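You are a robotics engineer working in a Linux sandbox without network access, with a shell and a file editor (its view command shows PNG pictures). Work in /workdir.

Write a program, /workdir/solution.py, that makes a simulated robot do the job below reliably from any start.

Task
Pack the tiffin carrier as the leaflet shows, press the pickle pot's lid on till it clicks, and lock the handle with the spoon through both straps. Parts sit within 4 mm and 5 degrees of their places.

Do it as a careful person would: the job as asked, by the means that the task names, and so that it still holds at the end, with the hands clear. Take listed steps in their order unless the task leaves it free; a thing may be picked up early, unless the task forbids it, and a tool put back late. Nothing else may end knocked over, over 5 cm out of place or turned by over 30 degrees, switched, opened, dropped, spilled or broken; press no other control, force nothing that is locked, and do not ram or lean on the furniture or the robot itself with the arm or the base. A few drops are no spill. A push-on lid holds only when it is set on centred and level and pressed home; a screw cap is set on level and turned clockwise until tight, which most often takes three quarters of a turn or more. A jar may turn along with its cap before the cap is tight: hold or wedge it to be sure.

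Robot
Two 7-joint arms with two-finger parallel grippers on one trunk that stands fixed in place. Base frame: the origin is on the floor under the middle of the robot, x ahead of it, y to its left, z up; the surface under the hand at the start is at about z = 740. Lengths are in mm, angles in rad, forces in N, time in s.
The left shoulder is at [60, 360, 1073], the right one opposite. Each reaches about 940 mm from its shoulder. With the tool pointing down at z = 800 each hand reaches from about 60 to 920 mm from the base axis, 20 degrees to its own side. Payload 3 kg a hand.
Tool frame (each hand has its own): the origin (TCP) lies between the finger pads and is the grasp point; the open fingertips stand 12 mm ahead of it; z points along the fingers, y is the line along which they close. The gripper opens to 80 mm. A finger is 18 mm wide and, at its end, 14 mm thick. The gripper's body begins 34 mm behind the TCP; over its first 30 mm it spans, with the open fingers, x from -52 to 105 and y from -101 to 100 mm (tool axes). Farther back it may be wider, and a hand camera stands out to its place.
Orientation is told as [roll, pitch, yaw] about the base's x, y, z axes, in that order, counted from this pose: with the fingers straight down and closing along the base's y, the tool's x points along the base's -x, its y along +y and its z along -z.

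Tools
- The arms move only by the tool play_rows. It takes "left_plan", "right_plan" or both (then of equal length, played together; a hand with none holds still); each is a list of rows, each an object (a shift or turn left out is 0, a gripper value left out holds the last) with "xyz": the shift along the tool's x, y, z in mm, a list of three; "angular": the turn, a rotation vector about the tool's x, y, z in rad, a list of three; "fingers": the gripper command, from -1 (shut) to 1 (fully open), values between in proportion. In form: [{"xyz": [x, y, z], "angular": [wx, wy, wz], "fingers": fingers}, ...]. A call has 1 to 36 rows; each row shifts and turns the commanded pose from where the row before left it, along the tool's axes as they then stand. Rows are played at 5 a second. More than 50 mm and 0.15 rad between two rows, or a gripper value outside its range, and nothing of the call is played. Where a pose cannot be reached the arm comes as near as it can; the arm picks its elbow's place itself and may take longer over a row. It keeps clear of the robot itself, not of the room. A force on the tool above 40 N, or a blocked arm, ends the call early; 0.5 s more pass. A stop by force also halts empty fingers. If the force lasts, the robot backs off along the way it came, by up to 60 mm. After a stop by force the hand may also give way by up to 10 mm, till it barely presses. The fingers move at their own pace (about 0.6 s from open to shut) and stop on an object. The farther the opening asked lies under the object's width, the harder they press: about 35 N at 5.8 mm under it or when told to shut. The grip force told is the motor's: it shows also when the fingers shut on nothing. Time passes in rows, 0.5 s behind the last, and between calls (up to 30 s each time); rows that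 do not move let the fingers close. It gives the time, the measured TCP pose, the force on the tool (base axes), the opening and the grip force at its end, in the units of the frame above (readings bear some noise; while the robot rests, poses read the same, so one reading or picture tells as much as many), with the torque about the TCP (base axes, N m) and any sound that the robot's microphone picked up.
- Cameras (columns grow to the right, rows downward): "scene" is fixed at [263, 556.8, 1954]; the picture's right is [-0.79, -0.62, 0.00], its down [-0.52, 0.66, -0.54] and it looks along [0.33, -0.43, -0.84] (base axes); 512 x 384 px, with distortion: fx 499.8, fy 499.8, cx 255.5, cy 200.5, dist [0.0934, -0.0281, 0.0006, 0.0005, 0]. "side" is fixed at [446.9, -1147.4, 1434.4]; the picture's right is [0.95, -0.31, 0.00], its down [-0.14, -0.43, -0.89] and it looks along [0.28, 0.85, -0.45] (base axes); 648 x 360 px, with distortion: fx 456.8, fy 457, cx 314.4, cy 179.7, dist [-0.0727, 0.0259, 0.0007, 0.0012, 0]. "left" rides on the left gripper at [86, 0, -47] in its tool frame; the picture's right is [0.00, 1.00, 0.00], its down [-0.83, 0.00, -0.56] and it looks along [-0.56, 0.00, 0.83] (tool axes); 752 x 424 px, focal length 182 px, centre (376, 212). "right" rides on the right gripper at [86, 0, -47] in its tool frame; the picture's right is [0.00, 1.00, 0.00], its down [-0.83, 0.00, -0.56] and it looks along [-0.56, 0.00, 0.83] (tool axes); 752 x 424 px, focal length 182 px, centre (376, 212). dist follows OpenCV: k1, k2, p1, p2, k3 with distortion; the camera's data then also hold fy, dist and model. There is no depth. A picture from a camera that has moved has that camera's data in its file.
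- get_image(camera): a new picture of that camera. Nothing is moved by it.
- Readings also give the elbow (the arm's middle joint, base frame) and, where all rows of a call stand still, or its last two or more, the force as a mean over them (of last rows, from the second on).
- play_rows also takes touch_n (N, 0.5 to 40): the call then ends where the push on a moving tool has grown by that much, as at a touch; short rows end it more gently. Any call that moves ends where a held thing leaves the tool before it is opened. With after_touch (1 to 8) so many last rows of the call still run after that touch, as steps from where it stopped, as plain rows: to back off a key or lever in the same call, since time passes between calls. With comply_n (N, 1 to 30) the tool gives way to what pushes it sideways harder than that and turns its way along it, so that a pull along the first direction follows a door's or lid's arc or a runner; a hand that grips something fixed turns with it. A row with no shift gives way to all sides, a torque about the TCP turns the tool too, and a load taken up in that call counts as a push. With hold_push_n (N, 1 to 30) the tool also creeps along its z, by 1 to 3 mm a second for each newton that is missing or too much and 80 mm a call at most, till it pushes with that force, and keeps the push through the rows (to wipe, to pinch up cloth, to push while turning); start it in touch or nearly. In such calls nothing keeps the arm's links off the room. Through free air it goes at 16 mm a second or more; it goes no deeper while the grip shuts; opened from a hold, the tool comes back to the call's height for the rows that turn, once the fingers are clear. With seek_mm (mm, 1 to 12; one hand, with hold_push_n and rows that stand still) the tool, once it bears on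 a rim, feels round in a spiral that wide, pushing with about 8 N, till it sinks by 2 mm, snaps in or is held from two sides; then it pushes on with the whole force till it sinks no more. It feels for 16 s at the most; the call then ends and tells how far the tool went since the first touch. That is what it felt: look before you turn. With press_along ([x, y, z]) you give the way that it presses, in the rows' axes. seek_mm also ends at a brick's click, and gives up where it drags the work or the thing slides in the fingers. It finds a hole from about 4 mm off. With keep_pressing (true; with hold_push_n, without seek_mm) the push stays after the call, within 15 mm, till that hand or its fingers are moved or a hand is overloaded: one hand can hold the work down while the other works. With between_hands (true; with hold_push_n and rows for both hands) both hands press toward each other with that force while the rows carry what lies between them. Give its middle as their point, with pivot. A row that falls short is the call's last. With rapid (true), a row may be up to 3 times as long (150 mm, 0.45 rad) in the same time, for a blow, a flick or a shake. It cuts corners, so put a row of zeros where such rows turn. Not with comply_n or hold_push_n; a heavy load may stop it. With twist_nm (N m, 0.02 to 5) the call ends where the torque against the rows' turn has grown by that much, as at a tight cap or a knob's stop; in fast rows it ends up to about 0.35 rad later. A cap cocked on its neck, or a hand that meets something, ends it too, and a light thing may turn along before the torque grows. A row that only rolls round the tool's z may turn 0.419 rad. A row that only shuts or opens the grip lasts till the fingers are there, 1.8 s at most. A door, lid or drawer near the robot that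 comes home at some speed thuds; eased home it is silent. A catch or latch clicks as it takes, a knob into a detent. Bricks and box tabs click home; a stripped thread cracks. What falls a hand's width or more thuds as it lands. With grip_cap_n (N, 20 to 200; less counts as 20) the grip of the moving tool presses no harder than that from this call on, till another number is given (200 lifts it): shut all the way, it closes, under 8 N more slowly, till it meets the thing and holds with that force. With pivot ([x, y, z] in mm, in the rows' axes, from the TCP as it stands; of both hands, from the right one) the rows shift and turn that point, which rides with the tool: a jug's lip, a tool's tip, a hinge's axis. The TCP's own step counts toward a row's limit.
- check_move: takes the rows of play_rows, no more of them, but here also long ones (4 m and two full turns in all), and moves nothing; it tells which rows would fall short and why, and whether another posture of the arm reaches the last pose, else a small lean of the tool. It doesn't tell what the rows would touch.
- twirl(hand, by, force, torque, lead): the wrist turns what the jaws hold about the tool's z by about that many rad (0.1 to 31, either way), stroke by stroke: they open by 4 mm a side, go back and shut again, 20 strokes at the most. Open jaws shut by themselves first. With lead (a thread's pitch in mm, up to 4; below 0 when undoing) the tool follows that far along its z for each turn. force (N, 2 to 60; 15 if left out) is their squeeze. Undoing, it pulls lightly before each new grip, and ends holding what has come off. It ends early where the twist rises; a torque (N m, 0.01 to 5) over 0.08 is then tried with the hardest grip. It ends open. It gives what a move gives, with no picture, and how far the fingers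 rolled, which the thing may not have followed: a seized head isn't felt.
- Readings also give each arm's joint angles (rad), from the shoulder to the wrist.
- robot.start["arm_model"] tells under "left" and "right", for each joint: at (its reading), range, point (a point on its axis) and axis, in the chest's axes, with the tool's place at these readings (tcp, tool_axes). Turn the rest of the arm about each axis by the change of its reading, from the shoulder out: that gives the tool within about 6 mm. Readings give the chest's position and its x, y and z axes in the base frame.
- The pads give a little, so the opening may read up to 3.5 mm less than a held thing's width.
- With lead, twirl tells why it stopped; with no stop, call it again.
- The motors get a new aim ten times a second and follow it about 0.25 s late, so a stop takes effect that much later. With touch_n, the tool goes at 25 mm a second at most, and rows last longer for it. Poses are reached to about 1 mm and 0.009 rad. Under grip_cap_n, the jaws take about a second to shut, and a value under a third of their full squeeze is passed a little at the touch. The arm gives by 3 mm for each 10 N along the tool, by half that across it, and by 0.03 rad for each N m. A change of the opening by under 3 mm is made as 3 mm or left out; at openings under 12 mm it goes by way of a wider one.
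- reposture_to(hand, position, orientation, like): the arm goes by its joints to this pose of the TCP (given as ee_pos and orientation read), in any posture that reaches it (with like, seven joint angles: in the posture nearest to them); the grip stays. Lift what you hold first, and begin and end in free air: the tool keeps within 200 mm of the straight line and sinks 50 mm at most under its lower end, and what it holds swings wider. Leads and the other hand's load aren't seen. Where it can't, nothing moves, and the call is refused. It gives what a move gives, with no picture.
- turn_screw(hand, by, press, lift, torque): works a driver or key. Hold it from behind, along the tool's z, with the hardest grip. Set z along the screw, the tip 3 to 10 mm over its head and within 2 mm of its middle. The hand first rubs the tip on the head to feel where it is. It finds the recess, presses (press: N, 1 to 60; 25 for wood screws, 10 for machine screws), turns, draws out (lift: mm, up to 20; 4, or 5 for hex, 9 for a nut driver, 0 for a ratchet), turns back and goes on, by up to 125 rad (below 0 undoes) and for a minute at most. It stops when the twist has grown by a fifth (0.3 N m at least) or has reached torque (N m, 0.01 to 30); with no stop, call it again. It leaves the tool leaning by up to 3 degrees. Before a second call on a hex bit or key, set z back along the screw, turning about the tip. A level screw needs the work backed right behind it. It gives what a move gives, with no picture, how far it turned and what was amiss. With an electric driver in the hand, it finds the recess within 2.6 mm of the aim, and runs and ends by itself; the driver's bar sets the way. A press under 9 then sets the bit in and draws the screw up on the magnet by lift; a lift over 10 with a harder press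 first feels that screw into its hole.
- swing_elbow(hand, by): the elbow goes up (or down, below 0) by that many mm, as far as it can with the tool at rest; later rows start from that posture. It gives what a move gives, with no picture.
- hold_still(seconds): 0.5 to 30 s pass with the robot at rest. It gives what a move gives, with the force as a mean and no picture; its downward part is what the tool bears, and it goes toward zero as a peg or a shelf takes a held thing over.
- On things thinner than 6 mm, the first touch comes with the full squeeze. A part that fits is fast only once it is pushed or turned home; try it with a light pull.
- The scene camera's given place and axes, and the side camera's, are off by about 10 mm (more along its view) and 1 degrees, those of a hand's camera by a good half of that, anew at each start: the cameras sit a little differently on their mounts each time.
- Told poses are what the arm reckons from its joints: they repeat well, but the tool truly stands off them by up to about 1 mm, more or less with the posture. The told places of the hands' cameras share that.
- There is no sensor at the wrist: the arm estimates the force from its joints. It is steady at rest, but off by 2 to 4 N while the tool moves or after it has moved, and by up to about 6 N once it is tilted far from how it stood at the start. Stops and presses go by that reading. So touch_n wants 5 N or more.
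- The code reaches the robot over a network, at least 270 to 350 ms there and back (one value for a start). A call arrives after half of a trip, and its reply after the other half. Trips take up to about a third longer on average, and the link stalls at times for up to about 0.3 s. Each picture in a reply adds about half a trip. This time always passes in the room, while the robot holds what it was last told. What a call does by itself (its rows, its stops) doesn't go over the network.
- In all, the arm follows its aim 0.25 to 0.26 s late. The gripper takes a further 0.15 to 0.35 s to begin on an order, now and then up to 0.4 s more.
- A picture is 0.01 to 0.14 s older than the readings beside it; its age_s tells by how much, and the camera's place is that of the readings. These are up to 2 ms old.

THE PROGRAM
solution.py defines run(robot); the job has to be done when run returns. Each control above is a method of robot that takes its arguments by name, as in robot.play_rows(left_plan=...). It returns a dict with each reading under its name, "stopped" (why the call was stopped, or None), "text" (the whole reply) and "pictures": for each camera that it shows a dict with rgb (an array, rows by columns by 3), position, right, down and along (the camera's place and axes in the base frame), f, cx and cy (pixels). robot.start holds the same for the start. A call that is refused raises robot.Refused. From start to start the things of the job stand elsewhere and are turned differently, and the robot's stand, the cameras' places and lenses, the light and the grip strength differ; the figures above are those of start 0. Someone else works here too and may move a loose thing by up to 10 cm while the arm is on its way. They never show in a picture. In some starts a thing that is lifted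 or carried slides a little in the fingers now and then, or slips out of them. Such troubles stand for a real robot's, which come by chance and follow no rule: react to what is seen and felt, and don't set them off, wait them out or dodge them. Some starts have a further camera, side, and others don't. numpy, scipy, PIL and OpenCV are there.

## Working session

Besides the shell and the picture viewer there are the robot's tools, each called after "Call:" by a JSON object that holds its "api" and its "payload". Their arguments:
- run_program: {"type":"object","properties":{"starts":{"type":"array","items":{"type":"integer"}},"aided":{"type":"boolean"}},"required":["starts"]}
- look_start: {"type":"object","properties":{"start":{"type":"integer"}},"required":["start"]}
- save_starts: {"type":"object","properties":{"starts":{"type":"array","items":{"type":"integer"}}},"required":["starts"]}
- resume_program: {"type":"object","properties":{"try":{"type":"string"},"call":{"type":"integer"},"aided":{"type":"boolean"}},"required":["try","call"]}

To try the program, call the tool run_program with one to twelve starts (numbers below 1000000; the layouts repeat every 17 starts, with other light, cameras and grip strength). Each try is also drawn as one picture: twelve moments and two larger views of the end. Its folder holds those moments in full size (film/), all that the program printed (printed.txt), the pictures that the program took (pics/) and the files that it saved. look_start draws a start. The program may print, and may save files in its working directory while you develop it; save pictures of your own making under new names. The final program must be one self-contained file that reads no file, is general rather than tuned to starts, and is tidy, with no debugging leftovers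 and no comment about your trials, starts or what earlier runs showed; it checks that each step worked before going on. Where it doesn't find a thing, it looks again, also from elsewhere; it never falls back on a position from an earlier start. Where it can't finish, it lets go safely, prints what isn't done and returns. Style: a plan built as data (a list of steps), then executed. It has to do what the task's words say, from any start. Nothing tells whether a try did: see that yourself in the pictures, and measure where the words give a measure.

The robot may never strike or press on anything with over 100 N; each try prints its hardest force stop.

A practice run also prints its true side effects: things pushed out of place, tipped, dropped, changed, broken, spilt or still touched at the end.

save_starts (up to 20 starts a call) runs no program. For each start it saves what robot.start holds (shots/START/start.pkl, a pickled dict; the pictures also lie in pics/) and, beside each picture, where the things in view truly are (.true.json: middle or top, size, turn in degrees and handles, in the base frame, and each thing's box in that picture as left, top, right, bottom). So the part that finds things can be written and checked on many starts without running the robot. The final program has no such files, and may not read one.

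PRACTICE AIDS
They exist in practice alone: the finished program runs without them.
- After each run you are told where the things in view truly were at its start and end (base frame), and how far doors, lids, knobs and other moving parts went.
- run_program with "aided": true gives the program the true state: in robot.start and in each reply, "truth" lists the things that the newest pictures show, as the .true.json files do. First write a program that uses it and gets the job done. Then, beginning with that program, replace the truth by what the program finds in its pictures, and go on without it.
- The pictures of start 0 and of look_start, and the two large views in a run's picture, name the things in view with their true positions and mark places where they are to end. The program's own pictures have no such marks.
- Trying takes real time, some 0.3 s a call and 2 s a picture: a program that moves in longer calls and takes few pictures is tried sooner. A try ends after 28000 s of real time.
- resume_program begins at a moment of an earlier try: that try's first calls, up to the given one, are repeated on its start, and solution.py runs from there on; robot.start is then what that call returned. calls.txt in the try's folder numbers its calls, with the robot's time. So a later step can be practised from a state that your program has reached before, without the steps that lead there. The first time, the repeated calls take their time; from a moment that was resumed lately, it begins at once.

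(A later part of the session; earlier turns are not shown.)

```bash
cd /workdir && cat src/45_finding.py src/55_ways.py src/70_plan.py
```

```text
# ---------------------------------------------------------------- finding things

CELL = 2.5


class Chart:
    """The edges in a set of views, drawn from above as they would lie at a given height."""

    def __init__(self, views, low, high):
        self.views = views
        xs, ys = (np.arange(a, b, CELL) for a, b in zip(low, high))
        self.grid = box_corners(xs, ys, (0,)).reshape(len(xs), len(ys), 3)
        self.free = [1 - view.cover().astype(np.float32) for view in views]
        self.slopes = {}

    def slope(self, layer, height):
        """The mean direction, along x and y, in which a layer grows brighter."""
        if (layer, height) not in self.slopes:
            total, weights = np.zeros((2,) + self.grid.shape[:2], np.float32), 0.05
            for view, free in zip(self.views, self.free):
                points = self.grid + height * Z
                uv = view.project(points)
                weight = (view.inside(uv) & (sample(free, uv) > 0.9)).astype(np.float32)
                weight = cv2.erode(weight, np.ones((5, 5))) * (300 / (norm(points - view.eye) + 100)) ** 2
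                flat = cv2.GaussianBlur(sample(view.layer(layer), uv), (0, 0), 0.7)
                slope = np.array(np.gradient(flat))
                total += weight * slope / (np.hypot(*slope) + 6)
                weights = weights + weight
            self.slopes[layer, height] = (total / weights).astype(np.float32)
        return self.slopes[layer, height]

    def likeness(self, outline, place):
        """For each cell, how well the edges agree with an outline at this height and turn."""
        kernels, total = {}, 0.0
        for edges in outline:
            edges = edges.at(place)
            cells = (edges.points[:, :2] / CELL).round().astype(int)
            for cell, height, outward in zip(cells, edges.points[:, 2], edges.outward):
                kernels.setdefault((edges.layer, 4 * round(height / 4)), []).append(
                    (*cell, *(-edges.contrast * edges.weight * outward[:2])))
            total += edges.weight * len(cells)
        score = np.zeros(self.grid.shape[:2], np.float32)
        for key, taps in kernels.items():
            taps = np.array(taps)
            size = int(np.abs(taps[:, :2]).max())
            for axis, slope in enumerate(self.slope(*key)):
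                kernel = np.zeros((2 * size + 1,) * 2, np.float32)
                np.add.at(kernel, tuple(taps[:, :2].astype(int).T + size), taps[:, 2 + axis])
                score += cv2.filter2D(slope, -1, kernel, borderType=cv2.BORDER_CONSTANT)
        return score / total

    def candidates(self, outline, yaws, height, count=5):
        """The likeliest upright poses of a thing whose origin lies at this height."""
        eyes = 150 * heading(np.pi / 4 + np.pi / 2 * np.arange(4)) + 500 * Z
        marks = [edges for eye in eyes for edges in merged(outline(eye)) if edges.contrast]
        scores = np.array([self.likeness(marks, upright(height * Z, yaw)) for yaw in yaws])
        best, found = scores.max(0), []
        for _ in range(count):
            cell = np.unravel_index(best.argmax(), best.shape)
            found.append(upright(self.grid[cell] + height * Z, yaws[scores[(slice(None), *cell)].argmax()]))
            best[norm(self.grid - self.grid[cell]) < 20] = -1
        return found


def nearest_views(views, point, count=5):
    seeing = [view for view in views if view.sees(point)]
    return sorted(seeing, key=lambda view: norm(view.eye - point))[:count]


def ring_colours(views, place, *rings):
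    """The colours along circles of given radius and height, where all of them are in sight."""
    around = heading(np.linspace(0, 2 * np.pi, 36))
    points = carry(place, [radius * around + height * Z for radius, height in rings])
    return np.hstack([sample(view.rgb, view.project(points))[:, view.sees(points).all(0)] for view in views]) + 1.0


def tin_by_colour(views, place):
    """Which tin stands at a place.  The table round it is taken as grey."""
    food, table = ring_colours(views, place, (38, 32), (80, 0))
    balanced = food.sum(0) / np.median(table / table.sum(1, keepdims=True), 0)
    hue = np.degrees(np.angle(balanced @ np.exp(2j * np.pi / 3 * np.arange(3))))
    return min(TINS, key=lambda tin: abs(wrap(tin.hue - hue, 360)))


def pot_lid_by_shade(views, place):
    """Which way up the pot's lid lies.  Its inside is darker than its rim."""
    inside, rim = ring_colours(views, place, (17.5, 11), (22.2, 11)).sum(2)
    return forms(POT_LID)[int(np.median(inside / rim) < 0.85)]


def identify(part, views, place):
    """Of the parts that have this one's outline, the one that the views show."""
    if part in TINS:
        return tin_by_colour(views, place)
    return pot_lid_by_shade(views, place) if part in forms(POT_LID) else part


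def table_play(part):
    """How far a first guess of a part that stands on the table may be off."""
    return 6, 6, 2, 0, 0, 0 if part.turns == ROUND else 0.08


def detect(part, outline, chart, height):
    """The best fit of a part in a chart's views, or None.  The leaflet faces the robot; the rest lies any way."""
    spread = np.pi / 4 if part is LEAFLET else np.pi / part.turns
    yaws = [0.0] if part.turns == ROUND else np.arange(-spread, spread, rad(3))
    guesses = chart.candidates(outline, yaws, height)
    if part is FRAME:   # the chart hardly shows its thin straps
        guesses = [guess for place in guesses for guess in turned_copies(place, 40)[:20]]
    best = None
    for guess in guesses:
        views = nearest_views(chart.views, guess[:3, 3])
        if views:
            fit = fit_pose(outline, views, guess, table_play(part), (3, 2, 1.5))
            if (fit.share > (best.share if best else 0.5) and fit.count > 30 and abs(fit.place[2, 3] - height) < 8
                    and identify(part, views, fit.place) is part):
                best = fit
    return best


def as_it_lies(part, outline, views, level):
    """A fallen part may lean on something: its leaning pose if the views bear that out far better, else level."""
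    play = table_play(part)
    leaning = fit_pose(outline, views, level, (6, 6, 8, 0.1, 0.15, play[5]), (10, 6, 3, 1.5, 1.5))
    better = leaning.share > fit_pose(outline, views, level, play).share + 0.15
    return leaning.place if better and tilt_of(leaning.place) > rad(3) else level


def confirms(view, outline, place):
    """Whether a view shows this outline at this pose."""
    return fit_pose(outline, [view], place, (1, 1, 1, 0, 0, 0), (2, 1.5)).share > 0.45


def held_pose(part, view, before):
    """The fit of a held part in the tool's frame.  It may have slid along the pads or turned between them."""
    def fit(guess, *reaches):
        play = (1.5, 1.5, 1.5, 0.03, 0.03, 0 if part.turns == ROUND else 0.03)
        return fit_pose(part.outline, [view.from_tool()], guess, play, (*reaches, 6, 3, 1.5, 1.5))

    still = fit(before)
    if still.share > 0.8:
        return still
    slides = [fit(pose(shift, rotation(rad(turn) * Y)) @ before, 20, 12)
              for turn in (-24, -16, -8, 0, 8, 16, 24) for shift in (0 * Z, 6 * Z, 6 * X, -6 * X)]
    best = max(slides, key=lambda slide: slide.count)
    return best if best.count > 1.2 * still.count + 5 and best.share > still.share + 0.1 else still


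def displacement(part, one, other):
    """By how much a part's farthest point lies apart in two poses."""
    points = np.vstack(part.body())
    return norm(carry(one, points) - carry(other, points)).max()


# ---------------------------------------------------------------- ways through the room

def load_balls(part, held):
    """The underside of a part that has this pose in the tool's frame."""
    points = carry(held, np.vstack([solid.underside() for solid in part.solids]))
    return np.column_stack([points, np.zeros(len(points))])


def lift_needed(centres, radii, solids, table, margins):
    """For each pose, how far it must rise for its balls to keep its margin."""
    reach = radii + margins[:, None]
    lift = (table + reach - centres[..., 2]).max(1)
    for solid in solids:
        beside, above = solid.offsets(centres)
        need = np.sqrt(np.maximum(reach ** 2 - np.maximum(beside, 0) ** 2, 0)) - above
        lift = np.maximum(lift, np.where(beside < reach, need, 0).max(1))
    return np.maximum(lift, 0)


def travelled(tools):
    """The level length of a way up to each of its poses; a turn counts as well."""
    steps = norm(np.diff(tools[:, :2, 3], axis=0)) + [70 * gap(a, b)[1] for a, b in zip(tools, tools[1:])]
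    return np.r_[0, np.cumsum(steps)]


def over_things(arm, tools, shape, solids, table, slope):
    """A way's poses, each as low as the things below it and the steepest slope allow."""
    ends = tools[[0, -1], 2, 3]
    along = travelled(tools)
    margins = np.clip(5 + 0.3 * np.minimum(along, along[-1] - along), 5, 18)
    apart = np.abs(along[:, None] - along)
    tools = tools.copy()
    tools[:, 2, 3] = ends.min()
    for _ in range(3):
        heights = tools[:, 2, 3] + lift_needed(*arm_balls(arm, tools, shape), solids, table, margins)
        heights = np.maximum(heights, np.maximum(ends[0] - slope * apart[0], ends[1] - slope * apart[-1]))
        if np.abs(heights - tools[:, 2, 3]).max() < 3:
            break
        tools[:, 2, 3] = (heights - slope * np.maximum(apart - 12, 0)).max(1)
        tools = np.array([within_reach(arm, tool, 1.3 * margin) for tool, margin in zip(tools, margins)])
    return tools


def paced(tools, pace):
    """Poses along a finely drawn way, one for each row."""
    steps = np.array([gap(a, b) for a, b in zip(tools, tools[1:])]) / (pace.shift, pace.turn)
    rows = np.r_[0, np.cumsum(np.maximum(steps.max(1), 1e-6))]
    marks = np.interp(easing(rows[-1]) * rows[-1], rows, np.arange(len(tools)))
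    index = np.minimum(marks.astype(int), len(tools) - 2)
    return [between(tools[k], tools[k + 1], mark - k) for k, mark in zip(index, marks)]


def way(arm, target, layout, but=(), load=NOTHING):
    """Poses that lead to a target.  A load goes low, and round other things rather than over them."""
    start, fine = arm.aim, Pace(10, 0.08)
    shape = np.vstack([finger_balls(arm.opening), load])
    routes = [[start] + arm.leg(start, target, fine)]
    if len(load):
        sideways = np.cross(Z, unit((target - start)[:3, 3] * (1, 1, 0)))
        share = np.linspace(0, 1, len(routes[0]))
        for bulge in (-150, -100, -50, 50, 100, 150):
            offsets = bulge * np.minimum(1, 3.5 * np.minimum(share, 1 - share))[:, None] * sideways
            routes.append([shifted(tool, offset) for tool, offset in zip(routes[0], offsets)])
    best, least = None, np.inf
    for route in routes:
        tools = over_things(arm, np.array(route), shape, layout.solids(*but), layout.table, 2.5 if len(load) else 0.8)
        cost = np.sum(np.diff(travelled(tools)) * (1 + (tools[1:, 2, 3] - tools[:, 2, 3].min()) / 20))
        if route is not routes[0]:
            middle = carry(tools[len(tools) // 2], load[:, :3]).mean(0)
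            if layout.depth_on_worktop([middle])[0] < 30:
                continue
        if cost < least:
            best, least = tools, cost
    pace = STEADY if len(load) else BRISK
    poses = arm.leg(start, best[0], pace) if gap(start, best[0])[0] > 1 else []
    poses += paced(best, pace)
    return poses + arm.leg(best[-1], target, pace) if gap(best[-1], target)[0] > 0.1 else poses


# ---------------------------------------------------------------- the plan

@dataclass
class Step:
    words: str
    action: callable
    parts: tuple = ()


PLAN = [
    Step("find the parts", Packer.survey),
    Step("stand the frame where both hands reach it", Packer.place_frame),
    Step("set the rice tin in the frame", Packer.pack, (RICE,)),
    Step("set the curry tin on the rice tin", Packer.pack, (CURRY,)),
    Step("set the salad tin on the curry tin", Packer.pack, (SALAD,)),
    Step("set the pickle pot in the salad tin", Packer.pack, (POT,)),
    Step("lay the pot's lid on the pot", Packer.pack, (POT_LID,)),
    Step("press the pot's lid on till it clicks", Packer.press, (POT_LID,)),
    Step("lay the tiffin lid on the salad tin", Packer.pack, (LID,)),
    Step("slip the handle over both straps", Packer.pack, (HANDLE,)),
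    Step("lock the handle with the spoon through both straps", Packer.lock, (SPOON,)),
    Step("see that the spoon lies in its place", Packer.settle, (SPOON,)),
    Step("take the hands away", Packer.withdraw),
]


def run(robot):
    packer = Packer(robot)
    for number, step in enumerate(PLAN):
        if not packer.carry_out(step):
            packer.give_up()
            print("Not done: " + "; ".join(left.words for left in PLAN[number:]) + ".")
            return
    print("The tiffin carrier is packed and locked.")
```

```bash
cd /workdir && cat src/50_planning.py
```

```text
# ---------------------------------------------------------------- room for the hands

def balls(radius, xs, ys, zs):
    centres = box_corners(xs, ys, zs)
    return np.column_stack([centres, np.full(len(centres), radius)])


HAND = np.vstack([balls(12, (-10, 10), np.linspace(-91, 91, 11), (-46, -70)),
                  balls(16, (-12, 12), np.linspace(-87, 87, 8), (-94,)),
                  balls(10, (-46,), (-8, 8), (-51, -68)),
                  balls(20, (92,), (0,), (-60,)), balls(9, (66,), (0,), (-72,)), balls(9, (46,), (0,), (-81,)),
                  balls(48, (0,), (0,), (-150, -200)), balls(25, (0,), (-68, 68), (-132,))])
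# The forearm's balls: how far they lie back from the wrist, how far toward the other arm, and their radius.
FOREARM = np.array([(0, 0, 68), (0, 78, 60), (70, 85, 48), (140, 65, 50), (160, 0, 50), (240, 0, 60)])
NOTHING = np.zeros((0, 4))
MEETING, APART = (600, 0, 1070), 170.0


def finger_balls(*openings):
    return np.vstack([balls(7, (-3, 3), (-opening / 2 - y, opening / 2 + y), (z,))
                      for opening in openings for y, z in ((7.3, 3.5), (11, -8), (19, -22))])


def placed(shape, tools):
    """Centres and radii of balls given in the tool's frame, for an array of tool poses."""
    centres = np.einsum("nij,kj->nki", tools[:, :3, :3], shape[:, :3]) + tools[:, None, :3, 3]
    return centres, shape[:, 3]


def arm_balls(arm, tools, more=NOTHING):
    """Balls that cover hand, wrist and forearm, and more that ride with the tool."""
    centres, radii = placed(np.vstack([HAND, more]), tools)
    wrist = arm.wrist(tools)
    back = unit(unit(arm.shoulder - wrist) + 0.25 * Z)
    inward = arm.side * unit(np.cross(back, tools[:, :3, 2]))
    forearm = wrist[:, None] + FOREARM[:, :2] @ np.stack([back, inward], 1)
    return np.concatenate([centres, forearm], 1), np.r_[radii, FOREARM[:, 2]]


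def clearance(centres, radii, solids, table=-np.inf, ample=60.0):
    """For each pose, the least distance of its balls from the solids and the table."""
    least = np.minimum((centres[..., 2] - radii - table).min(1), ample)
    middles = centres.mean(0)
    spread = norm(centres - middles).max(0) + radii
    for solid in solids:
        near = (solid.distance(middles) - spread < ample) & (centres[..., 2].min(0) - radii < solid.summit + ample)
        if near.any():
            least = np.minimum(least, (solid.distance(centres[:, near]) - radii[near]).min(1))
    return least


def shortfall(margin, least, ample):
    """No cost with an ample margin, more the smaller it is, and no way under the least."""
    return np.where(margin < least, np.inf, 8 * (np.maximum(ample - margin, 0) / (ample - least)) ** 2)


def within_reach(arm, tool, spare=8.0):
    """The pose, drawn toward the shoulder as far as it must be."""
    for _ in range(2):
        lack = max(spare - arm.spare_reach(tool), 0)
        tool = shifted(tool, lack * unit((arm.shoulder - arm.wrist(tool)) * (1, 1, 0)))
    return tool


def raised(place, height):
    return shifted(place, max(height - place[2, 3], 0) * Z)


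def stance_cost(arm, tools, openings, around, under, table, rise=0.0):
    """How awkward each of these tool poses is.

    The fingers may touch the solids under the hand, but not those around it.
    The arm must also reach the pose that lies rise higher.
    """
    higher = tools.copy()
    higher[:, 2, 3] += rise
    turn, turn_left = arm.wrist_turn(tools)
    cost = (shortfall(np.minimum(arm.spare_reach(tools), arm.spare_reach(higher)), 8, 45)
            + shortfall(turn_left, 0.3, 0.7) + 0.1 * turn ** 2)
    cost[tools[:, 2, 3] < table + FINGERTIP] = np.inf
    able = np.isfinite(cost)
    if able.any():
        room = np.minimum(clearance(*arm_balls(arm, tools[able]), around + under, table, 22),
                          clearance(*placed(finger_balls(*openings), tools[able]), around, ample=22))
        cost[able] += shortfall(room, 4, 22)
    return cost


def meeting(fallen, grip, giver, taker):
    """How a fallen part passes from one hand to the other: the cost, both tool poses and the new hold."""
    part, grip = forms(fallen)[0], inverse(fallen.lying) @ grip
    places = np.vstack([turned_copies(upright(MEETING, rad(taker.side * yaw)) @ pose(axes=rotation(np.pi / 2 * Y)), 36)
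                        for yaw in (90, 60, 120)])

    def strain(arm, tools):
        turn, turn_left = arm.wrist_turn(tools)
        axis, far = tools[:, :3, 2], tools @ pose(-APART * Z)
        in_line = np.sum(axis * unit(arm.wrist(tools) - arm.shoulder - 300 * Z), 1)
        upright_far = np.array([pointing_down(tool) for tool in far])
        reach = np.min([arm.spare_reach(poses) for poses in (tools, far, upright_far)], 0)
        return (shortfall(turn_left, 1, 2) + 0.1 * turn ** 2 + shortfall(reach, 30, 120)
                + shortfall(-in_line, -0.7, -0.2) + 8 * (1 + axis[:, 2]) ** 2)

    def hand(part, tool):
        centres, radii = placed(np.vstack([HAND, finger_balls(part.gape, part.width)]), tool[None])
        return centres[0], radii

    (others, other_radii), giving, options = hand(fallen, grip), strain(giver, places @ grip), []
    for hold in part.holds:
        for taken in turned_copies(np.eye(4), part.turns) @ hold.grip:
            centres, radii = hand(part, taken)
            room = (norm(centres[:, None] - others) - radii[:, None] - other_radii).min()
            if room > 4:
                cost = hold.cost + shortfall(room, 4, 30) + giving + strain(taker, places @ taken)
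                options.append((cost.min(), places[cost.argmin()] @ grip, places[cost.argmin()] @ taken, hold))
    return min(options, key=lambda option: option[0], default=(np.inf, None, None, None))


def look_pose(point, distance, yaw, elevation):
    """The tool pose whose camera looks at a point along yaw, from that far and that high."""
    tool = tool_pose((0, 0, 0), yaw, np.pi / 2 - CAMERA_DIP - elevation)
    camera = tool @ NOMINAL_MOUNT
    return shifted(tool, point - distance * camera[:3, 2] - camera[:3, 3])


# ---------------------------------------------------------------- choosing arms, holds and places

RELAY_COST, FAILURE_COST = 10.0, 5.0
SLIDE = 70.0


@dataclass
class Transfer:
    """How an arm takes a part from one pose to another."""
    part: Part
    arm: Arm
    hold: Hold
    grip: np.ndarray            # the tool's pose in the part's frame, as last measured
    source: np.ndarray
    target: np.ndarray
    cost: float


@dataclass
class Layout:
    """Where things are: the loose parts, those in the frame, and what only stands in the way."""
    table: float
    places: dict = field(default_factory=dict)
    packed: tuple = ()
    fixtures: list = field(default_factory=list)
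    worktop: np.ndarray = None
    failed: list = field(default_factory=list)      # arms and holds that have not worked

    def moved(self, part, place):
        others = {other: at for other, at in self.places.items() if other not in forms(part)}
        return replace(self, places={**others, part: place})

    def form_of(self, part):
        """The form in which a part lies, or None if it has not been seen yet."""
        return next((form for form in forms(part) if form in self.places), None)

    def packing(self, part):
        return replace(self, packed=self.packed + (part,))

    def unpacking(self, part):
        return replace(self, packed=tuple(other for other in self.packed if other is not part))

    def seat(self, part):
        return self.places[FRAME] @ part.seat

    def place(self, part):
        return self.seat(part) if part in self.packed else self.places[part]

    def solids_of(self, parts):
        return [solid.at(self.place(part)) for part in parts for solid in part.solids]

    def solids(self, *but):
        return self.fixtures + self.solids_of(part for part in self.places if part not in but)

    def in_frame(self, part, place):
        return part is not FRAME and norm((place - self.places[FRAME])[:2, 3]) < 20

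    def stance(self, arm, part, grip, place):
        """Of a part's poses that look alike, the one in which the arm holds it best, and the cost."""
        places, below, rise, cost = turned_copies(place, part.turns), [], 30, 0
        if self.in_frame(part, place):
            below = [other for other in self.packed if other.turns == ROUND and other is not part]
            rise = max(self.table + STRAP_TOP + 12 - place[2, 3], rise)
            if part is SPOON:
                places = turned_copies(self.places[FRAME], 2) @ part.seat
                cost = stance_cost(arm, places @ pose(SPOON_TRAVEL * X) @ grip, [part.gape], self.solids(part), [],
                                   self.table)
        under = self.solids_of(below) + [solid.at(place) for solid in part.solids]
        cost += stance_cost(arm, places @ grip, (part.gape, part.width), self.solids(part, *below), under,
                            self.table, rise)
        return places[cost.argmin()], cost.min()

    def hold_cost(self, arm, hold):
        return hold.cost + FAILURE_COST * self.failed.count((arm, hold))

    def pick_up(self, arms, fallen):
        """The best way to take a fallen part up so as to hand it over, or None."""
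        best = None
        for hold, (arm, other) in itertools.product(fallen.holds, (arms, arms[::-1])):
            source, cost = self.stance(arm, fallen, hold.grip, self.places[fallen])
            if np.isfinite(cost):
                cost += self.hold_cost(arm, hold) + meeting(fallen, hold.grip, arm, other)[0]
            if cost < (best.cost if best else np.inf):
                best = Transfer(fallen, arm, hold, hold.grip, source, source, cost)
        return best

    def transfer(self, arms, part, target):
        """The best way to bring a part straight to a target, or None."""
        best = None
        for hold, arm in itertools.product(sorted(part.holds, key=lambda hold: hold.cost), arms):
            limit, cost = best.cost if best else np.inf, self.hold_cost(arm, hold)
            if cost < limit:
                end, more = self.stance(arm, part, hold.grip, target)
                cost += more
            if cost < limit:
                source, more = self.stance(arm, part, hold.grip, self.places[part])
                if cost + more < limit:
                    best = Transfer(part, arm, hold, hold.grip, source, end, cost + more)
        return best

    def depth_on_worktop(self, points):
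        return np.array([cv2.pointPolygonTest(self.worktop, (x, y), True) for x, y, _ in points])

    def slide_cost(self, part, stops):
        """What speaks against sliding a part through these poses: things in its path, and little room at the end."""
        shape, others = load_balls(part, np.eye(4)), self.solids(part)
        room = [clearance(*placed(shape, places), others) for places in stops]
        blocked = np.min(room[1:], 0) < np.minimum(room[0], 5) - 1
        outside = np.maximum(30 - self.depth_on_worktop(stops[-1][:, :3, 3]), 0)
        return np.where(blocked, np.inf, 3 * shortfall(room[-1], 3, 60) + outside / 4)

    def pull(self, arms, part):
        """The best way to slide a part along the table to where it is easier to take, or None."""
        if self.in_frame(part, self.places[part]):
            return None
        starts, others = turned_copies(self.places[part], part.turns), self.solids(part)
        stops = {way: [starts @ pose(step * heading(rad(way))) for step in np.linspace(0, SLIDE, 4)]
                 for way in {way for pull in part.pulls for way in pull.ways}}
        slides = {way: self.slide_cost(part, stops[way]) for way in stops}
        best, limit = None, np.inf
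        for pull, arm in itertools.product(part.pulls, arms):
            def strain(places, *more):
                return stance_cost(arm, places @ pull.grip, [80], others + self.solids_of(more), [], self.table)

            at_start = self.hold_cost(arm, pull) + (strain(starts, part) if pull.sink else strain(starts))
            for way in pull.ways:
                cost = at_start + slides[way]
                for places in stops[way][1:]:
                    if cost.min() < limit:
                        cost = cost + strain(places) / 3
                if cost.min() < limit:
                    limit, k = cost.min(), cost.argmin()
                    best = Transfer(part, arm, pull, pull.grip, starts[k], stops[way][-1][k], limit)
        return best

    def free_spots(self, part, margin, step):
        """Points of the worktop where the part would stand that far from everything else, and how far."""
        radius = max(norm(solid.underside()[:, :2]).max() for solid in part.solids)
        (x0, y0), (x1, y1) = self.worktop.min(0), self.worktop.max(0)
        spots = box_corners(np.arange(x0, x1, step), np.arange(y0, y1, step), (self.table,))
        spots = spots[self.depth_on_worktop(spots) > radius]
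        room = clearance(spots[:, None], np.array([radius]), self.solids(part))
        return spots[room > margin], room[room > margin]

    def relay(self, arms, part):
        """A transfer to a free spot from which the part can then be packed, or None."""
        spots, room = self.free_spots(part, 20, 30)
        here, frame = self.places[part][:3, 3], self.places[FRAME][:3, 3]
        packer = min(arms, key=lambda arm: norm(arm.shoulder - frame))
        taker = min(arms, key=lambda arm: norm(arm.shoulder - here))
        promise = (sum(np.maximum(norm((spots - arm.shoulder)[:, :2]) - 700, 0) for arm in (packer, taker))
                   + np.maximum(60 - room, 0) + np.maximum(220 - norm(spots - frame), 0) + 0.1 * norm(spots - here))
        best = None
        for spot in spots[np.argsort(promise)[:6]]:
            for yaw in (0,) if part.turns == ROUND else (0, np.pi / 2):
                place = upright(spot, yaw)
                first = self.transfer(arms, part, place)
                second = first and self.moved(part, place).transfer(arms, part, self.seat(part))
                if second and (best is None or first.cost + second.cost + RELAY_COST < best.cost):
                    best = replace(first, cost=first.cost + second.cost + RELAY_COST)
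        return best

    def next_transfer(self, arms, part):
        """The next move toward packing a part: to its seat, or to a spot from which that is easier."""
        direct = self.transfer(arms, part, self.seat(part))
        if part is SPOON or (direct and direct.cost < RELAY_COST + 2):
            return direct
        return min(filter(None, (direct, self.relay(arms, part))), key=lambda move: move.cost, default=None)

    def watch_poses(self, arm, frame, along, holder, holder_tools):
        """Tool poses, low to high, from which an arm sees the spoon's way while the other one holds it."""
        point = carry(frame, (along, 0, SLOT_LOW))
        yaw = yaw_of(frame) + np.pi / 2 * np.sign(np.dot(frame[:3, 1], point - arm.shoulder))
        others, other_radii = arm_balls(holder, holder_tools, finger_balls(SPOON.gape))
        solids = self.solids(SPOON) + [column(20, SLOT_HIGH, (140, 0), (130, 0, 0)).at(frame)]
        poses = []
        for elevation in rad(np.array([10, 27, 45])):
            options = list(itertools.product((165, 200, 240, 290), rad(np.arange(-45, 46, 15))))
            tools = np.array([look_pose(point, distance, yaw + turn, elevation) for distance, turn in options])
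            cost = (stance_cost(arm, tools, [80], solids, [], self.table)
                    + [((distance - 150) / 40) ** 2 + 8 * turn ** 2 for distance, turn in options])
            centres, radii = arm_balls(arm, tools, finger_balls(80))
            for best in np.argsort(cost)[:np.isfinite(cost).sum()]:
                apart = norm(centres[best][None, :, None] - others[:, None]) - radii[:, None] - other_radii
                if apart.min() > 35:
                    poses.append(tools[best])
                    break
        return poses

    def locking_cost(self, arms):
        move = self.transfer(arms, SPOON, self.seat(SPOON))
        if not move:
            return 1000
        watcher = arms[move.arm is arms[0]]
        tools = np.array([move.target @ pose(back * X) @ move.grip for back in (0, SPOON_TRAVEL)])
        poses = self.watch_poses(watcher, move.target @ inverse(SPOON.seat), STRAP_AT, move.arm, tools)
        return 2 * move.cost + (500, 300, 15, 0)[len(poses)]

    def packing_cost(self, arms, limit=np.inf):
        """How awkward it is to pack what is left, with the frame where it stands."""
        layout, total = self, 0.0
        for part in CONTENTS[:-1]:
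            if part not in self.packed and total < limit:
                direct = layout.transfer(arms, part, layout.seat(part))
                if direct and direct.cost < RELAY_COST + 4:
                    total += direct.cost
                else:
                    total += min(direct.cost if direct else np.inf, RELAY_COST + 4 + layout.awkwardness(arms, part))
                layout = layout.packing(part)
        return total + layout.locking_cost(arms) if total < limit else total

    def awkwardness(self, arms, part):
        """The cost of taking a part up and of packing it, each in its own best way."""
        return sum(min(300, *(hold.cost + self.stance(arm, part, hold.grip, place)[1]
                              for hold in part.holds for arm in arms))
                   for place in (self.places[part], self.seat(part)))

    def frame_cost(self, arms, place, limit=np.inf):
        """The packing cost with the frame at a place, given that it may come to stand a little off."""
        if self.moved(FRAME, place).packing_cost(arms, limit) >= limit:
            return np.inf
        offsets = 4 * heading(rad(np.array([45, 135, 225, 315])))
        return np.mean([self.moved(FRAME, shifted(place, offset)).packing_cost(arms) for offset in offsets])

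    def frame_move(self, arms):
        """The transfer that brings the frame to where packing is easiest, or None if it may stay."""
        spots, room = self.free_spots(FRAME, 14, 10)
        bowl, across = carry(self.places[SPOON], BOWL_AT * X), self.places[SPOON][:3, 1]
        beside_bowl = spots - bowl - np.clip((spots - bowl) @ across, -90, 90)[:, None] * across
        far = np.sort([norm((spots - arm.shoulder)[:, :2]) for arm in arms], 0)
        promise = (np.maximum(far[0] - 720, 0) + 0.5 * np.clip(far[1] - 740, 0, 120) + np.maximum(45 - room, 0)
                   + 3 * np.maximum(112 - norm(beside_bowl[:, :2]), 0)
                   + 0.05 * norm(spots - self.places[FRAME][:3, 3]))
        best, limit = None, self.frame_cost(arms, self.places[FRAME]) - RELAY_COST / 2
        for _ in range(min(20, len(spots))):
            spot = spots[promise.argmin()]
            promise = promise + 1000 * (norm(spots - spot) < 28)
            for yaw in rad(np.array([90, 70, 110])):
                move = self.transfer(arms, FRAME, upright(spot, yaw))
                if move:
                    cost = move.cost + self.frame_cost(arms, move.target, limit - move.cost)
                    if cost < limit:
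                        best, limit = move, cost
        return best
```

```bash
cd /workdir && sed -n 1,320p src/60_packer.py
```

```text
# ---------------------------------------------------------------- the work

TABLE = 740.0
WORK_AREA = (450, -750), (1150, 750)
OVERHEAD = 250.0
# x, y, z, yaw and lean of the left tool for the first views; the right one mirrors them.
SURVEY = [(600, 200, 1080, 0, 0), (700, 250, 1020, -60, 0), (650, 100, 1030, 0, -20),
          (640, 230, 1020, 60, 0), (560, 300, 1020, 0, 20), (690, 200, 1030, -90, -20)]
ATTEMPTS = 10


def seated(part, seat, place):
    off = inverse(seat) @ place
    turned = part.turns != ROUND and abs(yaw_of(off)) > rad(5)
    return norm(off[:2, 3]) < 3.5 and abs(off[2, 3]) < 3.5 and tilt_of(off) < rad(3.5) and not turned


class Packer:
    """The robot at work: what it knows of the table, what it holds and what it can do."""

    def __init__(self, robot):
        self.arms = [Arm(robot, "left"), Arm(robot, "right")]
        self.layout = Layout(TABLE)
        self.load = None        # the transfer under way
        self.locking = None     # the transfer that brings the spoon to the straps
        self.astray = []        # parts that are not where the layout has them
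        self.setbacks = 0       # how often the step under way has failed

    # Moving.

    def go(self, arm, target):
        """Move an arm through the room."""
        if self.load:
            part, held = self.load.part, inverse(self.load.grip)
            poses = way(arm, target, self.layout, [part], load_balls(part, held) if arm is self.load.arm else NOTHING)
        else:
            poses = way(arm, target, self.layout)
        self.expect_free(arm.play(poses))

    @staticmethod
    def expect_free(stopped):
        if stopped:
            raise Trouble(f"a move ended early ({stopped})")

    def park(self, arm):
        if gap(arm.aim, arm.home)[0] > 20:
            self.go(arm, arm.home)
            if arm.wound:
                arm.unwind()

    def other(self, arm):
        return self.arms[arm is self.arms[0]]

    def rise(self, arm, height, spare=6.0):
        """Up, till the TCP is this high over the table, and back only as far as the arm's reach demands."""
        target = within_reach(arm, raised(arm.aim, self.layout.table + height), spare)
        self.expect_free(arm.move(target, pace=STEADY))

    # Finding things.

    def calibrate(self, arm):
        """Views of the table, from which the arm also learns how its camera sits."""
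        self.park(self.other(arm))
        views, readings = [], []
        for aside, needed in ((0, 0.4), (50, 0.25)):
            for x, y, z, yaw, lean in SURVEY:
                self.go(arm, tool_pose((x - aside, arm.side * (y + aside), z), arm.side * rad(yaw), rad(lean)))
                views.append(arm.look())
                readings.append(arm.tool)
            shift = pose(told_shift(views, readings))
            for view in views:
                view.tool = view.tool @ inverse(shift)
            arm.told_mount, arm.aim = shift @ arm.told_mount, views[-1].tool
            mount = calibrate_mount(views, needed)
            if mount is not None:
                arm.mount = mount
                return views
        raise Trouble(f"the views of the {arm.name} camera disagree")

    def views_of(self, x, y):
        """Views of a point of the table from three sides."""
        point = np.array([x, y, self.layout.table])
        arm = min(self.arms, key=lambda arm: norm(arm.shoulder - point))
        self.park(self.other(arm))
        arm.play([arm.aim], 80)
        away, views = point - arm.shoulder, []
        for turn, elevation in ((0, 70), (-50, 55), (50, 55)):
            tool = look_pose(point, 330, np.arctan2(away[1], away[0]) + rad(turn), rad(elevation))
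            self.go(arm, within_reach(arm, raised(tool, self.layout.table + OVERHEAD), 20))
            views.append(arm.look())
        return views

    def outline(self, part):
        return carrier_outline(self.layout.packed) if part is FRAME else part.outline

    def spot(self, part, chart, fallen=False):
        """Whether the chart shows the part, upright or perhaps fallen over.  If so, its place is noted."""
        ways = [(form, self.layout.table + height) for form in forms(part) for height in form.heights]
        found = []
        for form, height in ways if fallen else ways[:1]:
            fit = detect(form, self.outline(form), chart, height)
            if fit:
                found.append((fit.share, form, upright((*fit.place[:2, 3], height), yaw_of(fit.place))))
        if found:
            _, form, place = max(found, key=lambda find: find[0])
            if fallen:
                place = as_it_lies(form, self.outline(form), nearest_views(chart.views, place[:3, 3]), place)
            self.layout = self.layout.moved(form, place)
        return bool(found)

    def search(self, part):
        """Look for a part round where it was last, then from other places all over the table."""
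        if self.layout.form_of(part):
            last = self.layout.places[self.layout.form_of(part)][:2, 3]
            views = self.views_of(*last)
            if self.spot(part, Chart(views, last - 230, last + 230), True) or self.spot_in_frame(part, views):
                return
        for x in (720, 860):
            views = [view for y in (450, 150, -150, -450) for view in self.views_of(x, y)]
            if self.spot(part, Chart(views, *WORK_AREA), True):
                return
        raise Trouble(f"the {part.name} is not to be seen")

    def spot_in_frame(self, part, views):
        """Whether the views show the part at its seat, or nearly.  If so, that is noted."""
        if part is FRAME:
            return False
        seat = self.layout.seat(part)
        fit = self.locate(part, views, seat)
        if fit.share < 0.62:
            return False
        self.layout = self.layout.packing(part) if seated(part, seat, fit.place) else self.layout.moved(part, fit.place)
        return True

    def locate(self, part, views, guess):
        """The fit of a part that may lie askew, leaving out what the straps hide."""
        if self.layout.in_frame(part, guess):
            straps = [carry(self.layout.places[FRAME], cloud) for cloud in FRAME.body()[1:]]
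            views = [view.past([carry(inverse(view.tool), strap) for strap in straps]) for view in views]
        return fit_pose(part.outline, views, guess, (3, 3, 4, 0.08, 0.08, 0 if part.turns == ROUND else 0.08))

    def lost(self, part, why):
        if forms(part)[0] not in self.astray:
            self.astray.append(forms(part)[0])
        return Trouble(f"the {part.name} {why}")

    # Taking and carrying.

    def close_in(self, move, opening):
        """Bring the open fingers round a part, looking again at each height.  Returns where the part is."""
        arm, part, place, views = move.arm, move.part, move.source, []
        askew = self.layout.in_frame(part, place) or tilt_of(place) > rad(1)
        play = (6, 6, 2, *[0.04 * askew] * 2, 0 if part.turns == ROUND else 0.08)
        self.park(self.other(arm))
        if arm.wound:
            self.park(arm)
        arm.play([arm.aim], opening)
        for height in (110, 45, 0):
            tool = shifted(place @ move.grip, height * Z)
            if not views:
                self.go(arm, within_reach(arm, tool))
            elif arm.move(tool, pace=STEADY if height else SLOW, **{} if height else {"touch_n": 8}):
                if gap(arm.tool, tool)[0] > 4:
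                    self.layout.failed.append((arm, move.hold))
                    raise self.lost(part, "could not be reached")
            views.append(arm.look())
            fit = fit_pose(part.outline, views, place, play)
            if displacement(part, fit.place, place) > 12 or not confirms(views[-1], part.outline, fit.place):
                if self.setbacks > 1:
                    self.layout.failed.append((arm, move.hold))
                raise self.lost(part, "is not where it was")
            place = pose((*fit.place[:2, 3], place[2, 3]), fit.place[:3, :3])
            if part in forms(POT_LID) and pot_lid_by_shade(views, place) is not part:
                self.layout = self.layout.moved(pot_lid_by_shade(views, place), place)
                raise Trouble("the pot lid lies the other way up")
        self.layout = self.layout.moved(part, place)
        return place

    def slide(self, part):
        """Slide a part that no hand can grip to where one can."""
        move = self.layout.pull(self.arms, part)
        if not move:
            raise Trouble(f"no arm can bring the {part.name} to its place")
        arm, place = move.arm, self.close_in(move, 80)
        way = unit((move.target - move.source)[:3, 3] * (1, 1, 0))
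        arm.move(shifted(arm.aim, -move.hold.sink * Z), pace=CREEP, touch_n=6.5)
        arm.move(shifted(arm.aim, (SLIDE + 5) * way), pace=Pace(3, 0.01), touch_n=15)
        arm.move(shifted(arm.aim, 8 * Z - 5 * way), pace=SLOW)
        self.layout = self.layout.moved(part, shifted(place, SLIDE * way))
        self.rise(arm, 120)
        self.search(forms(part)[0])

    def take(self, move):
        """Grip a part and lift it a little."""
        arm, part = move.arm, move.part
        place = self.close_in(move, part.gape)
        arm.shut_on(part)
        self.load = replace(move, source=place)
        self.expect_held()
        self.expect_free(arm.move(shifted(arm.aim, 14 * Z), pace=SLOW))
        self.measure_grip()
        if displacement(part, inverse(self.load.grip), inverse(move.grip)) > 6 + self.setbacks / 2:
            raise Trouble(f"the {part.name} has slid in the fingers")

    def expect_held(self):
        if not self.load.arm.grips(self.load.part.width):
            raise Trouble(f"the {self.load.part.name} is not in the fingers")

    def measure_grip(self, noise=0.0):
        """Look how the load lies in the fingers.

        Returns the view and whether the load has moved by more than the noise; only then is its grip changed.
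        """
        load = self.load
        self.expect_held()
        view, held, slid = load.arm.look(), inverse(load.grip), False
        if load.part is not SPOON:
            fit = held_pose(load.part, view, held)
            if fit.share < 0.3:
                raise Trouble(f"the {load.part.name} hangs askew in the fingers")
            slid = displacement(load.part, fit.place, held) > noise
            if slid:
                held, load.grip = fit.place, inverse(fit.place)
        return view.past([carry(held, cloud) for cloud in load.part.body()]), slid

    def bring(self, place, pace=SLOW):
        """Move the load straight to a pose.  Returns whether it met something on the way."""
        stopped = self.load.arm.move(place @ self.load.grip, pace=pace, touch_n=6.5)
        self.expect_held()
        return bool(stopped)

    def let_go(self, target):
        """Lower the load till it stands, open the fingers and withdraw them.  Returns where it is seen to be."""
        arm, part = self.load.arm, self.load.part
        self.bring(shifted(target, -7 * Z), CREEP)
        down, self.load = arm.aim, None
        self.layout = self.layout.moved(part, target)
        for attempt in range(3):
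            if attempt:     # it may cling to a finger
                arm.move(down, pace=SLOW, touch_n=6.5)
                arm.shut_on(part)
            arm.set_opening(part.gape)
            self.expect_free(arm.move(shifted(down, 14 * Z), pace=SLOW))
            views = [arm.look()]
            fit = self.locate(part, views, target)
            if fit.share > 0.4 and fit.place[2, 3] < target[2, 3] + 8:
                break
        height = down[2, 3] - self.layout.table
        for rise in (40, max(75, OVERHEAD - height) if self.layout.in_frame(part, target) else 75):
            self.rise(arm, height + rise)
            views.append(arm.look())
        fit = self.locate(part, views, target)
        if fit.share < 0.45:
            raise self.lost(part, "is not where it was set down")
        return fit.place

    def set_on_table(self, target):
        arm, part = self.load.arm, self.load.part
        self.go(arm, shifted(target, 14 * Z) @ self.load.grip)
        with contextlib.suppress(Trouble):
            self.measure_grip()
        self.bring(shifted(target, 7 * Z))
        place = self.let_go(target)
        self.layout = self.layout.moved(part, upright((*place[:2, 3], target[2, 3]), yaw_of(place)))

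    # Turning a fallen part over.

    def hand_over(self):
        """Pass the load through the air to the other hand, which takes it the right way up."""
        giver, part = self.load.arm, forms(self.load.part)[0]
        taker = self.other(giver)
        cost, giving, taking, hold = meeting(self.load.part, self.load.grip, giver, taker)
        if not np.isfinite(cost):
            raise Trouble(f"the {taker.name} hand cannot get at the {part.name}")
        tools = {giver: giving, taker: taking}
        taker.play([taker.aim], part.gape)
        for arm, tool in tools.items():
            self.go(arm, pointing_down(drawn_back(tool, APART)))
        try:
            for arm, tool in tools.items():
                self.expect_free(arm.move(drawn_back(tool, APART), drawn_back(tool, 30), pace=STEADY))
                self.expect_free(arm.move(tool, pace=SLOW, touch_n=10))
            taker.shut_on(part)
            if not taker.grips(part.width):
                raise Trouble(f"the {taker.name} hand has missed the {part.name}")
            self.layout = self.layout.moved(part, self.load.source)
            self.load = replace(self.load, part=part, arm=taker, hold=hold, grip=hold.grip, source=None)
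        finally:
            self.part_hands(tools)

    def part_hands(self, tools):
        """Open the empty hand, draw both hands back from the poses in which they meet and point them down."""
        arms = [self.other(self.load.arm), self.load.arm]
        arms[0].set_opening(max(arms[0].opening + 14, 26))
        for distance, arm in itertools.product((50, APART), arms):
            way_out = distance - gap(arm.aim, tools[arm])[0]
            if way_out > 5:
                self.expect_free(arm.move(drawn_back(arm.aim, way_out), pace=STEADY))
        for arm in arms:
            self.expect_free(arm.move(pointing_down(arm.aim), pace=STEADY))
        self.park(arms[0])

    def plan_for(self, part):
        """The next transfer of a part.  First it is stood up if it has fallen, and slid if it is out of reach."""
        for _ in range(5):
            form = self.layout.form_of(part)
            move = (self.layout.next_transfer if form is part else self.layout.pick_up)(self.arms, form)
            if not move:
                self.slide(form)
            elif form is part:
                return move
            else:
                self.take(move)
                self.hand_over()
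                self.measure_grip()
                self.put_back()
        raise Trouble(f"no arm can get at the {part.name}")

    # Setting parts in.
```

```bash
cd /workdir && sed -n 321,601p src/60_packer.py
```

```text
    def gauge(self, views, target):
        """The load's seat as these views show it, from the frame or from the part that takes it."""
        layout, part = self.layout, self.load.part
        base = {POT: SALAD, POT_LID: POT}.get(part, FRAME)
        guess = shifted(layout.place(base), (target - layout.seat(part))[:3, 3])
        fit = fit_pose(self.outline(base), views, guess, (4, 4, 2, 0, 0, 0.04 * (base is FRAME)))
        if fit.share < 0.4 or norm((fit.place - guess)[:3, 3]) > 10:
            raise self.lost(FRAME, "is not where it was")
        seen = upright((*fit.place[:2, 3], guess[2, 3]), yaw_of(fit.place))
        if base is FRAME:
            self.layout = layout.moved(FRAME, seen)
        return seen @ inverse(guess) @ target

    def line_up(self, target, clear):
        """Look into the frame from beside and from above, and hold the load over its seat.  Returns the seat."""
        arm = self.load.arm
        over = shifted(target, (clear + 6) * Z) @ self.load.grip
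        off_axis = inverse(self.load.grip)[1, 3]
        side = np.sign(off_axis if abs(off_axis) > 20 else np.dot(over[:3, 1], (arm.aim - over)[:3, 3]) or 1)
        self.go(arm, within_reach(arm, over @ pose(70 * side * Y)))
        views = [self.measure_grip()[0]]
        for height in (clear + 6, clear):
            target = self.gauge(views, target)
            self.expect_free(arm.move(shifted(target, height * Z) @ self.load.grip, pace=STEADY))
            views.append(self.measure_grip(2.5)[0])
        return self.gauge(views, target)

    def lower(self, target, clear):
        """Let the load down between the straps, stage by stage.  Returns whether it has at most brushed them."""
        for height in [clear - depth for depth in (12, 28, 46, 66, 116) if clear - depth > 15] + [9]:
            for last_try in (False, True):
                touched = self.bring(shifted(target, height * Z))
                if self.measure_grip(3.5)[1] or (touched and last_try):
                    return False
                if not touched:
                    break
        return True

    def set_in(self, target):
        """Bring the load over the frame, line it up and lower it into its seat."""
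        arm, part = self.load.arm, self.load.part
        clear = self.layout.table + STRAP_TOP + 6 - target[2, 3]
        for _ in range(3):
            target = self.line_up(target, clear)
            height = arm.aim[2, 3] - self.layout.table
            if self.lower(target, clear):
                place = self.let_go(target)
                if not seated(part, target, place):
                    self.layout = self.layout.moved(part, place)
                    raise Trouble(f"the {part.name} is not seated")
                self.layout = self.layout.packing(part)
                return
            self.rise(arm, height + 6)
        raise Trouble(f"the {part.name} does not go in")

    # Threading the spoon.

    def watch(self, watcher, poses, frame):
        """Measure spoon and straps from the side.  Returns the frame's pose and the last view."""
        holder, views = self.load.arm, []
        if gap(watcher.aim, poses[-1])[0] < gap(watcher.aim, poses[0])[0]:
            poses = poses[::-1]
        for tool in poses:
            self.go(watcher, tool)
            views.append(watcher.look())
        head = fit_along(head_outline, views, frame, (4, 4, 3, 0, 0, 0.04))
        if head.share < 0.35:
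            raise self.lost(FRAME, "is not where it was")
        straps = fit_pose(straps_outline, views, head.place, (2, 2, 0, 0, 0, 0.02), (2, 1.5, 1.5))
        tool = holder.look().tool
        spoon = fit_pose(SPOON.outline, views, tool @ inverse(self.load.grip), (3, 3, 3, 0.02, 0.06, 0.04))
        if spoon.share < 0.4:
            raise Trouble("the spoon hangs askew in the fingers")
        self.load.grip = inverse(spoon.place) @ tool
        return straps.place, views[-1]

    def thread(self, watcher, frame, view):
        """Push the spoon through both slots, as long as the carrier stands still.  Returns whether it is through."""
        holder = self.load.arm

        def carrier(view):
            return fit_along(head_outline, [view], frame, (4, 0, 0, 0, 0, 0)).place

        at_rest = carrier(view)
        for tip in (65, 56, 46, 20, -20, -55, -64, -74, -88):
            stopped = holder.move(spoon_pose(frame, tip) @ self.load.grip, pace=Pace(3, 0.01), touch_n=6.5)
            self.expect_held()
            holder.look()
            if stopped or gap(at_rest, carrier(watcher.look()))[0] > 2:
                holder.move(spoon_pose(frame, 80) @ self.load.grip, pace=SLOW)
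                return False
        return True

    # The steps of the plan.

    def survey(self):
        views = [view for arm in self.arms for view in self.calibrate(arm)]
        chart = Chart(views, *WORK_AREA)
        self.spot(LEAFLET, chart)
        for part in [FRAME] + CONTENTS:
            if not self.spot(part, chart):
                self.search(part)
        self.layout.fixtures = [SPOON_REST.at(self.layout.places[SPOON])]
        footprints = np.vstack([solid.underside() for solid in self.layout.solids(LEAFLET)])
        self.layout.worktop = cv2.convexHull(footprints[:, :2].astype(np.float32))[:, 0]

    def place_frame(self):
        move = self.layout.frame_move(self.arms)
        if move:
            self.take(move)
            self.set_on_table(move.target)

    def pack(self, part):
        for _ in range(4):
            if part in self.layout.packed:
                return
            move = self.plan_for(part)
            self.take(move)
            (self.set_in if self.layout.in_frame(part, move.target) else self.set_on_table)(move.target)
        if part not in self.layout.packed:
            raise Trouble(f"the {part.name} has not come to its place")

    def press(self, part):
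        """Press with both fingertips, harder and harder, till the lid clicks.  They also keep the pot centred."""
        self.pack(part)
        if self.clicked():
            return
        options = []
        for arm, hold in itertools.product(self.arms, part.holds):
            grip = pose((0, 0, part.solids[0].top + FINGERTIP), hold.grip[:3, :3])
            place, cost = self.layout.stance(arm, part, grip, self.layout.seat(part))
            options.append((cost + 3 * hold.cost + gap(arm.aim, place @ grip)[0] / 100, arm, grip, place))
        _, arm, grip, place = min(options, key=lambda option: option[0])
        self.park(self.other(arm))
        views = []
        for height in (70, 25):
            self.go(arm, shifted(place @ grip, height * Z))
            arm.set_opening(14)
            views.append(arm.look())
            fit = fit_pose(part.outline, views, place, (4, 4, 2, 0, 0, 0))
            if not confirms(views[-1], part.outline, fit.place):
                raise self.lost(FRAME, "is not where it was")
        tool = pose((*fit.place[:2, 3], place[2, 3]), place[:3, :3]) @ grip
        middle = fit_pose(self.outline(FRAME), views, self.layout.places[FRAME], (4, 4, 2, 0, 0, 0.04)).place
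        arm.move(shifted(tool, 7 * Z), pace=SLOW, touch_n=6.5)
        arm.move(shifted(tool, -6 * Z), pace=CREEP, touch_n=6.5)
        goal = shifted(arm.look().tool, (middle - fit.place)[:3, 3])
        for force in (10, 15, 20, 25, 30, 30):
            if not self.clicked():
                centred = shifted(arm.aim, np.clip((goal - arm.aim)[:3, 3], -1.5, 1.5) * (1, 1, 0))
                arm.play([centred] * 6, hold_push_n=force, press_along=(-Z @ tool[:3, :3]).tolist())
                arm.look()
        arm.move(shifted(arm.aim, 25 * Z), pace=STEADY)
        arm.look()
        self.rise(arm, tool[2, 3] - self.layout.table + 45)
        if not self.clicked():
            self.layout = self.layout.moved(part, fit.place).unpacking(part)
            raise Trouble(f"the {part.name} does not click")

    def clicked(self):
        return any(sound in arm.sounds for arm in self.arms for sound in ("snap", "click"))

    def lock(self, part):
        """One hand threads the spoon through the straps while the other one's camera watches."""
        if part in self.layout.packed:
            return
        move = self.plan_for(part)
        self.locking, holder, watcher = move, move.arm, self.other(move.arm)
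        frame = move.target @ inverse(part.seat)
        self.layout = self.layout.moved(FRAME, frame)
        self.take(move)
        self.go(holder, within_reach(holder, spoon_pose(frame, 110) @ self.load.grip))
        frame = self.gauge([self.measure_grip()[0]], move.target) @ inverse(part.seat)
        self.bring(spoon_pose(frame, 80))
        tools = np.array([spoon_pose(frame, tip) @ self.load.grip for tip in (80, -88)])
        poses = self.layout.watch_poses(watcher, frame, STRAP_AT, holder, tools)
        if len(poses) < 2:
            self.layout.failed.append((holder, move.hold))
            raise Trouble("the other hand has no room to watch the spoon")
        watcher.play([watcher.aim], 80)
        for allowed in (1.5, 1.5, 2, 2.5, 3, 3.5):
            frame, view = self.watch(watcher, poses, frame)
            if displacement(part, holder.aim @ inverse(self.load.grip), spoon_pose(frame, 80)) > allowed:
                self.bring(spoon_pose(frame, 80))
            elif self.thread(watcher, frame, view):
                break
        else:
            raise Trouble("the spoon does not go through the straps")
        self.park(watcher)
        self.layout, self.load = self.layout.packing(part), None
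        holder.set_opening(part.gape)
        self.rise(holder, OVERHEAD)

    def settle(self, part):
        """Look at the threaded spoon from above.  If it is off its place, take it again and slide it there."""
        self.lock(part)
        arm, grip = self.locking.arm, self.locking.hold.grip
        for allowed in (1.5, 2, 2.5, 3):
            views = []
            for ahead in (45, 0):
                tool = raised(self.layout.seat(part) @ pose(-ahead * X) @ grip, self.layout.table + OVERHEAD)
                self.go(arm, within_reach(arm, tool))
                views.append(arm.look())
            seat = fit_along(head_outline, views, self.layout.places[FRAME], (4, 4, 3, 0, 0, 0.04)).place @ part.seat
            fit = fit_along(bowl_outline, views, seat, (4, 2, 0.5, 0, 0, 0))
            if fit.share < 0.45:
                self.layout = self.layout.unpacking(part)
                raise self.lost(part, "is not in the straps")
            beyond = (inverse(seat) @ fit.place)[0, 3]
            if abs(beyond) < allowed:
                return
            self.expect_free(arm.move(fit.place @ grip, pace=SLOW, touch_n=8))
            arm.shut_on(part)
            arm.move(fit.place @ pose(-beyond * X) @ grip, pace=CREEP)
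            arm.set_opening(part.gape)
            self.rise(arm, OVERHEAD)
        raise Trouble("the spoon does not stay in its place")

    def withdraw(self):
        for arm in self.arms:
            self.park(arm)

    # After a trouble.

    def put_back(self):
        """Set the load down where it came from, or on the nearest free spot."""
        load = self.load
        places = [] if load.source is None or self.layout.in_frame(load.part, load.source) else [load.source]
        spots = self.layout.free_spots(load.part, 20, 30)[0]
        places += [upright(spot) for spot in spots[np.argsort(norm(spots - load.arm.aim[:3, 3]))]]
        for place in places:
            place, cost = self.layout.stance(load.arm, load.part, load.grip, place)
            if np.isfinite(cost):
                return self.set_on_table(place)
        raise Trouble(f"there is no room for the {load.part.name}")

    def recover(self):
        """Empty the hands, lift them clear and look for what has gone astray."""
        if self.load:
            arm, part = self.load.arm, self.load.part
            arm.play([arm.aim])
            if arm.grips(part.width):
                self.park(self.other(arm))
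                self.put_back()
            else:
                below = arm.aim @ inverse(self.load.grip)
                self.layout = self.layout.moved(part, upright((*below[:2, 3], self.layout.table), yaw_of(below)))
                self.load = None
                self.astray.append(forms(part)[0])
                arm.set_opening(part.gape)
        for arm in self.arms:
            self.rise(arm, OVERHEAD, 25)
        while self.astray:
            self.search(self.astray[0])
            if self.astray.pop(0) is FRAME and not self.layout.packed:
                self.place_frame()

    def carry_out(self, step):
        """Try a step till it has worked.  Returns whether it has."""
        self.setbacks = 0
        while self.setbacks < ATTEMPTS:
            try:
                if self.setbacks:
                    self.recover()
                step.action(self, *step.parts)
                return True
            except Trouble as trouble:
                print(f"Trying to {step.words}: {trouble}.")
                self.setbacks += 1
        return False

    def give_up(self):
        """Let go of any load as safely as may be and take the hands away."""
        self.astray = []
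        for action in (self.recover, self.withdraw):
            try:
                action()
            except Trouble as trouble:
                print(f"While leaving the work: {trouble}.")
```

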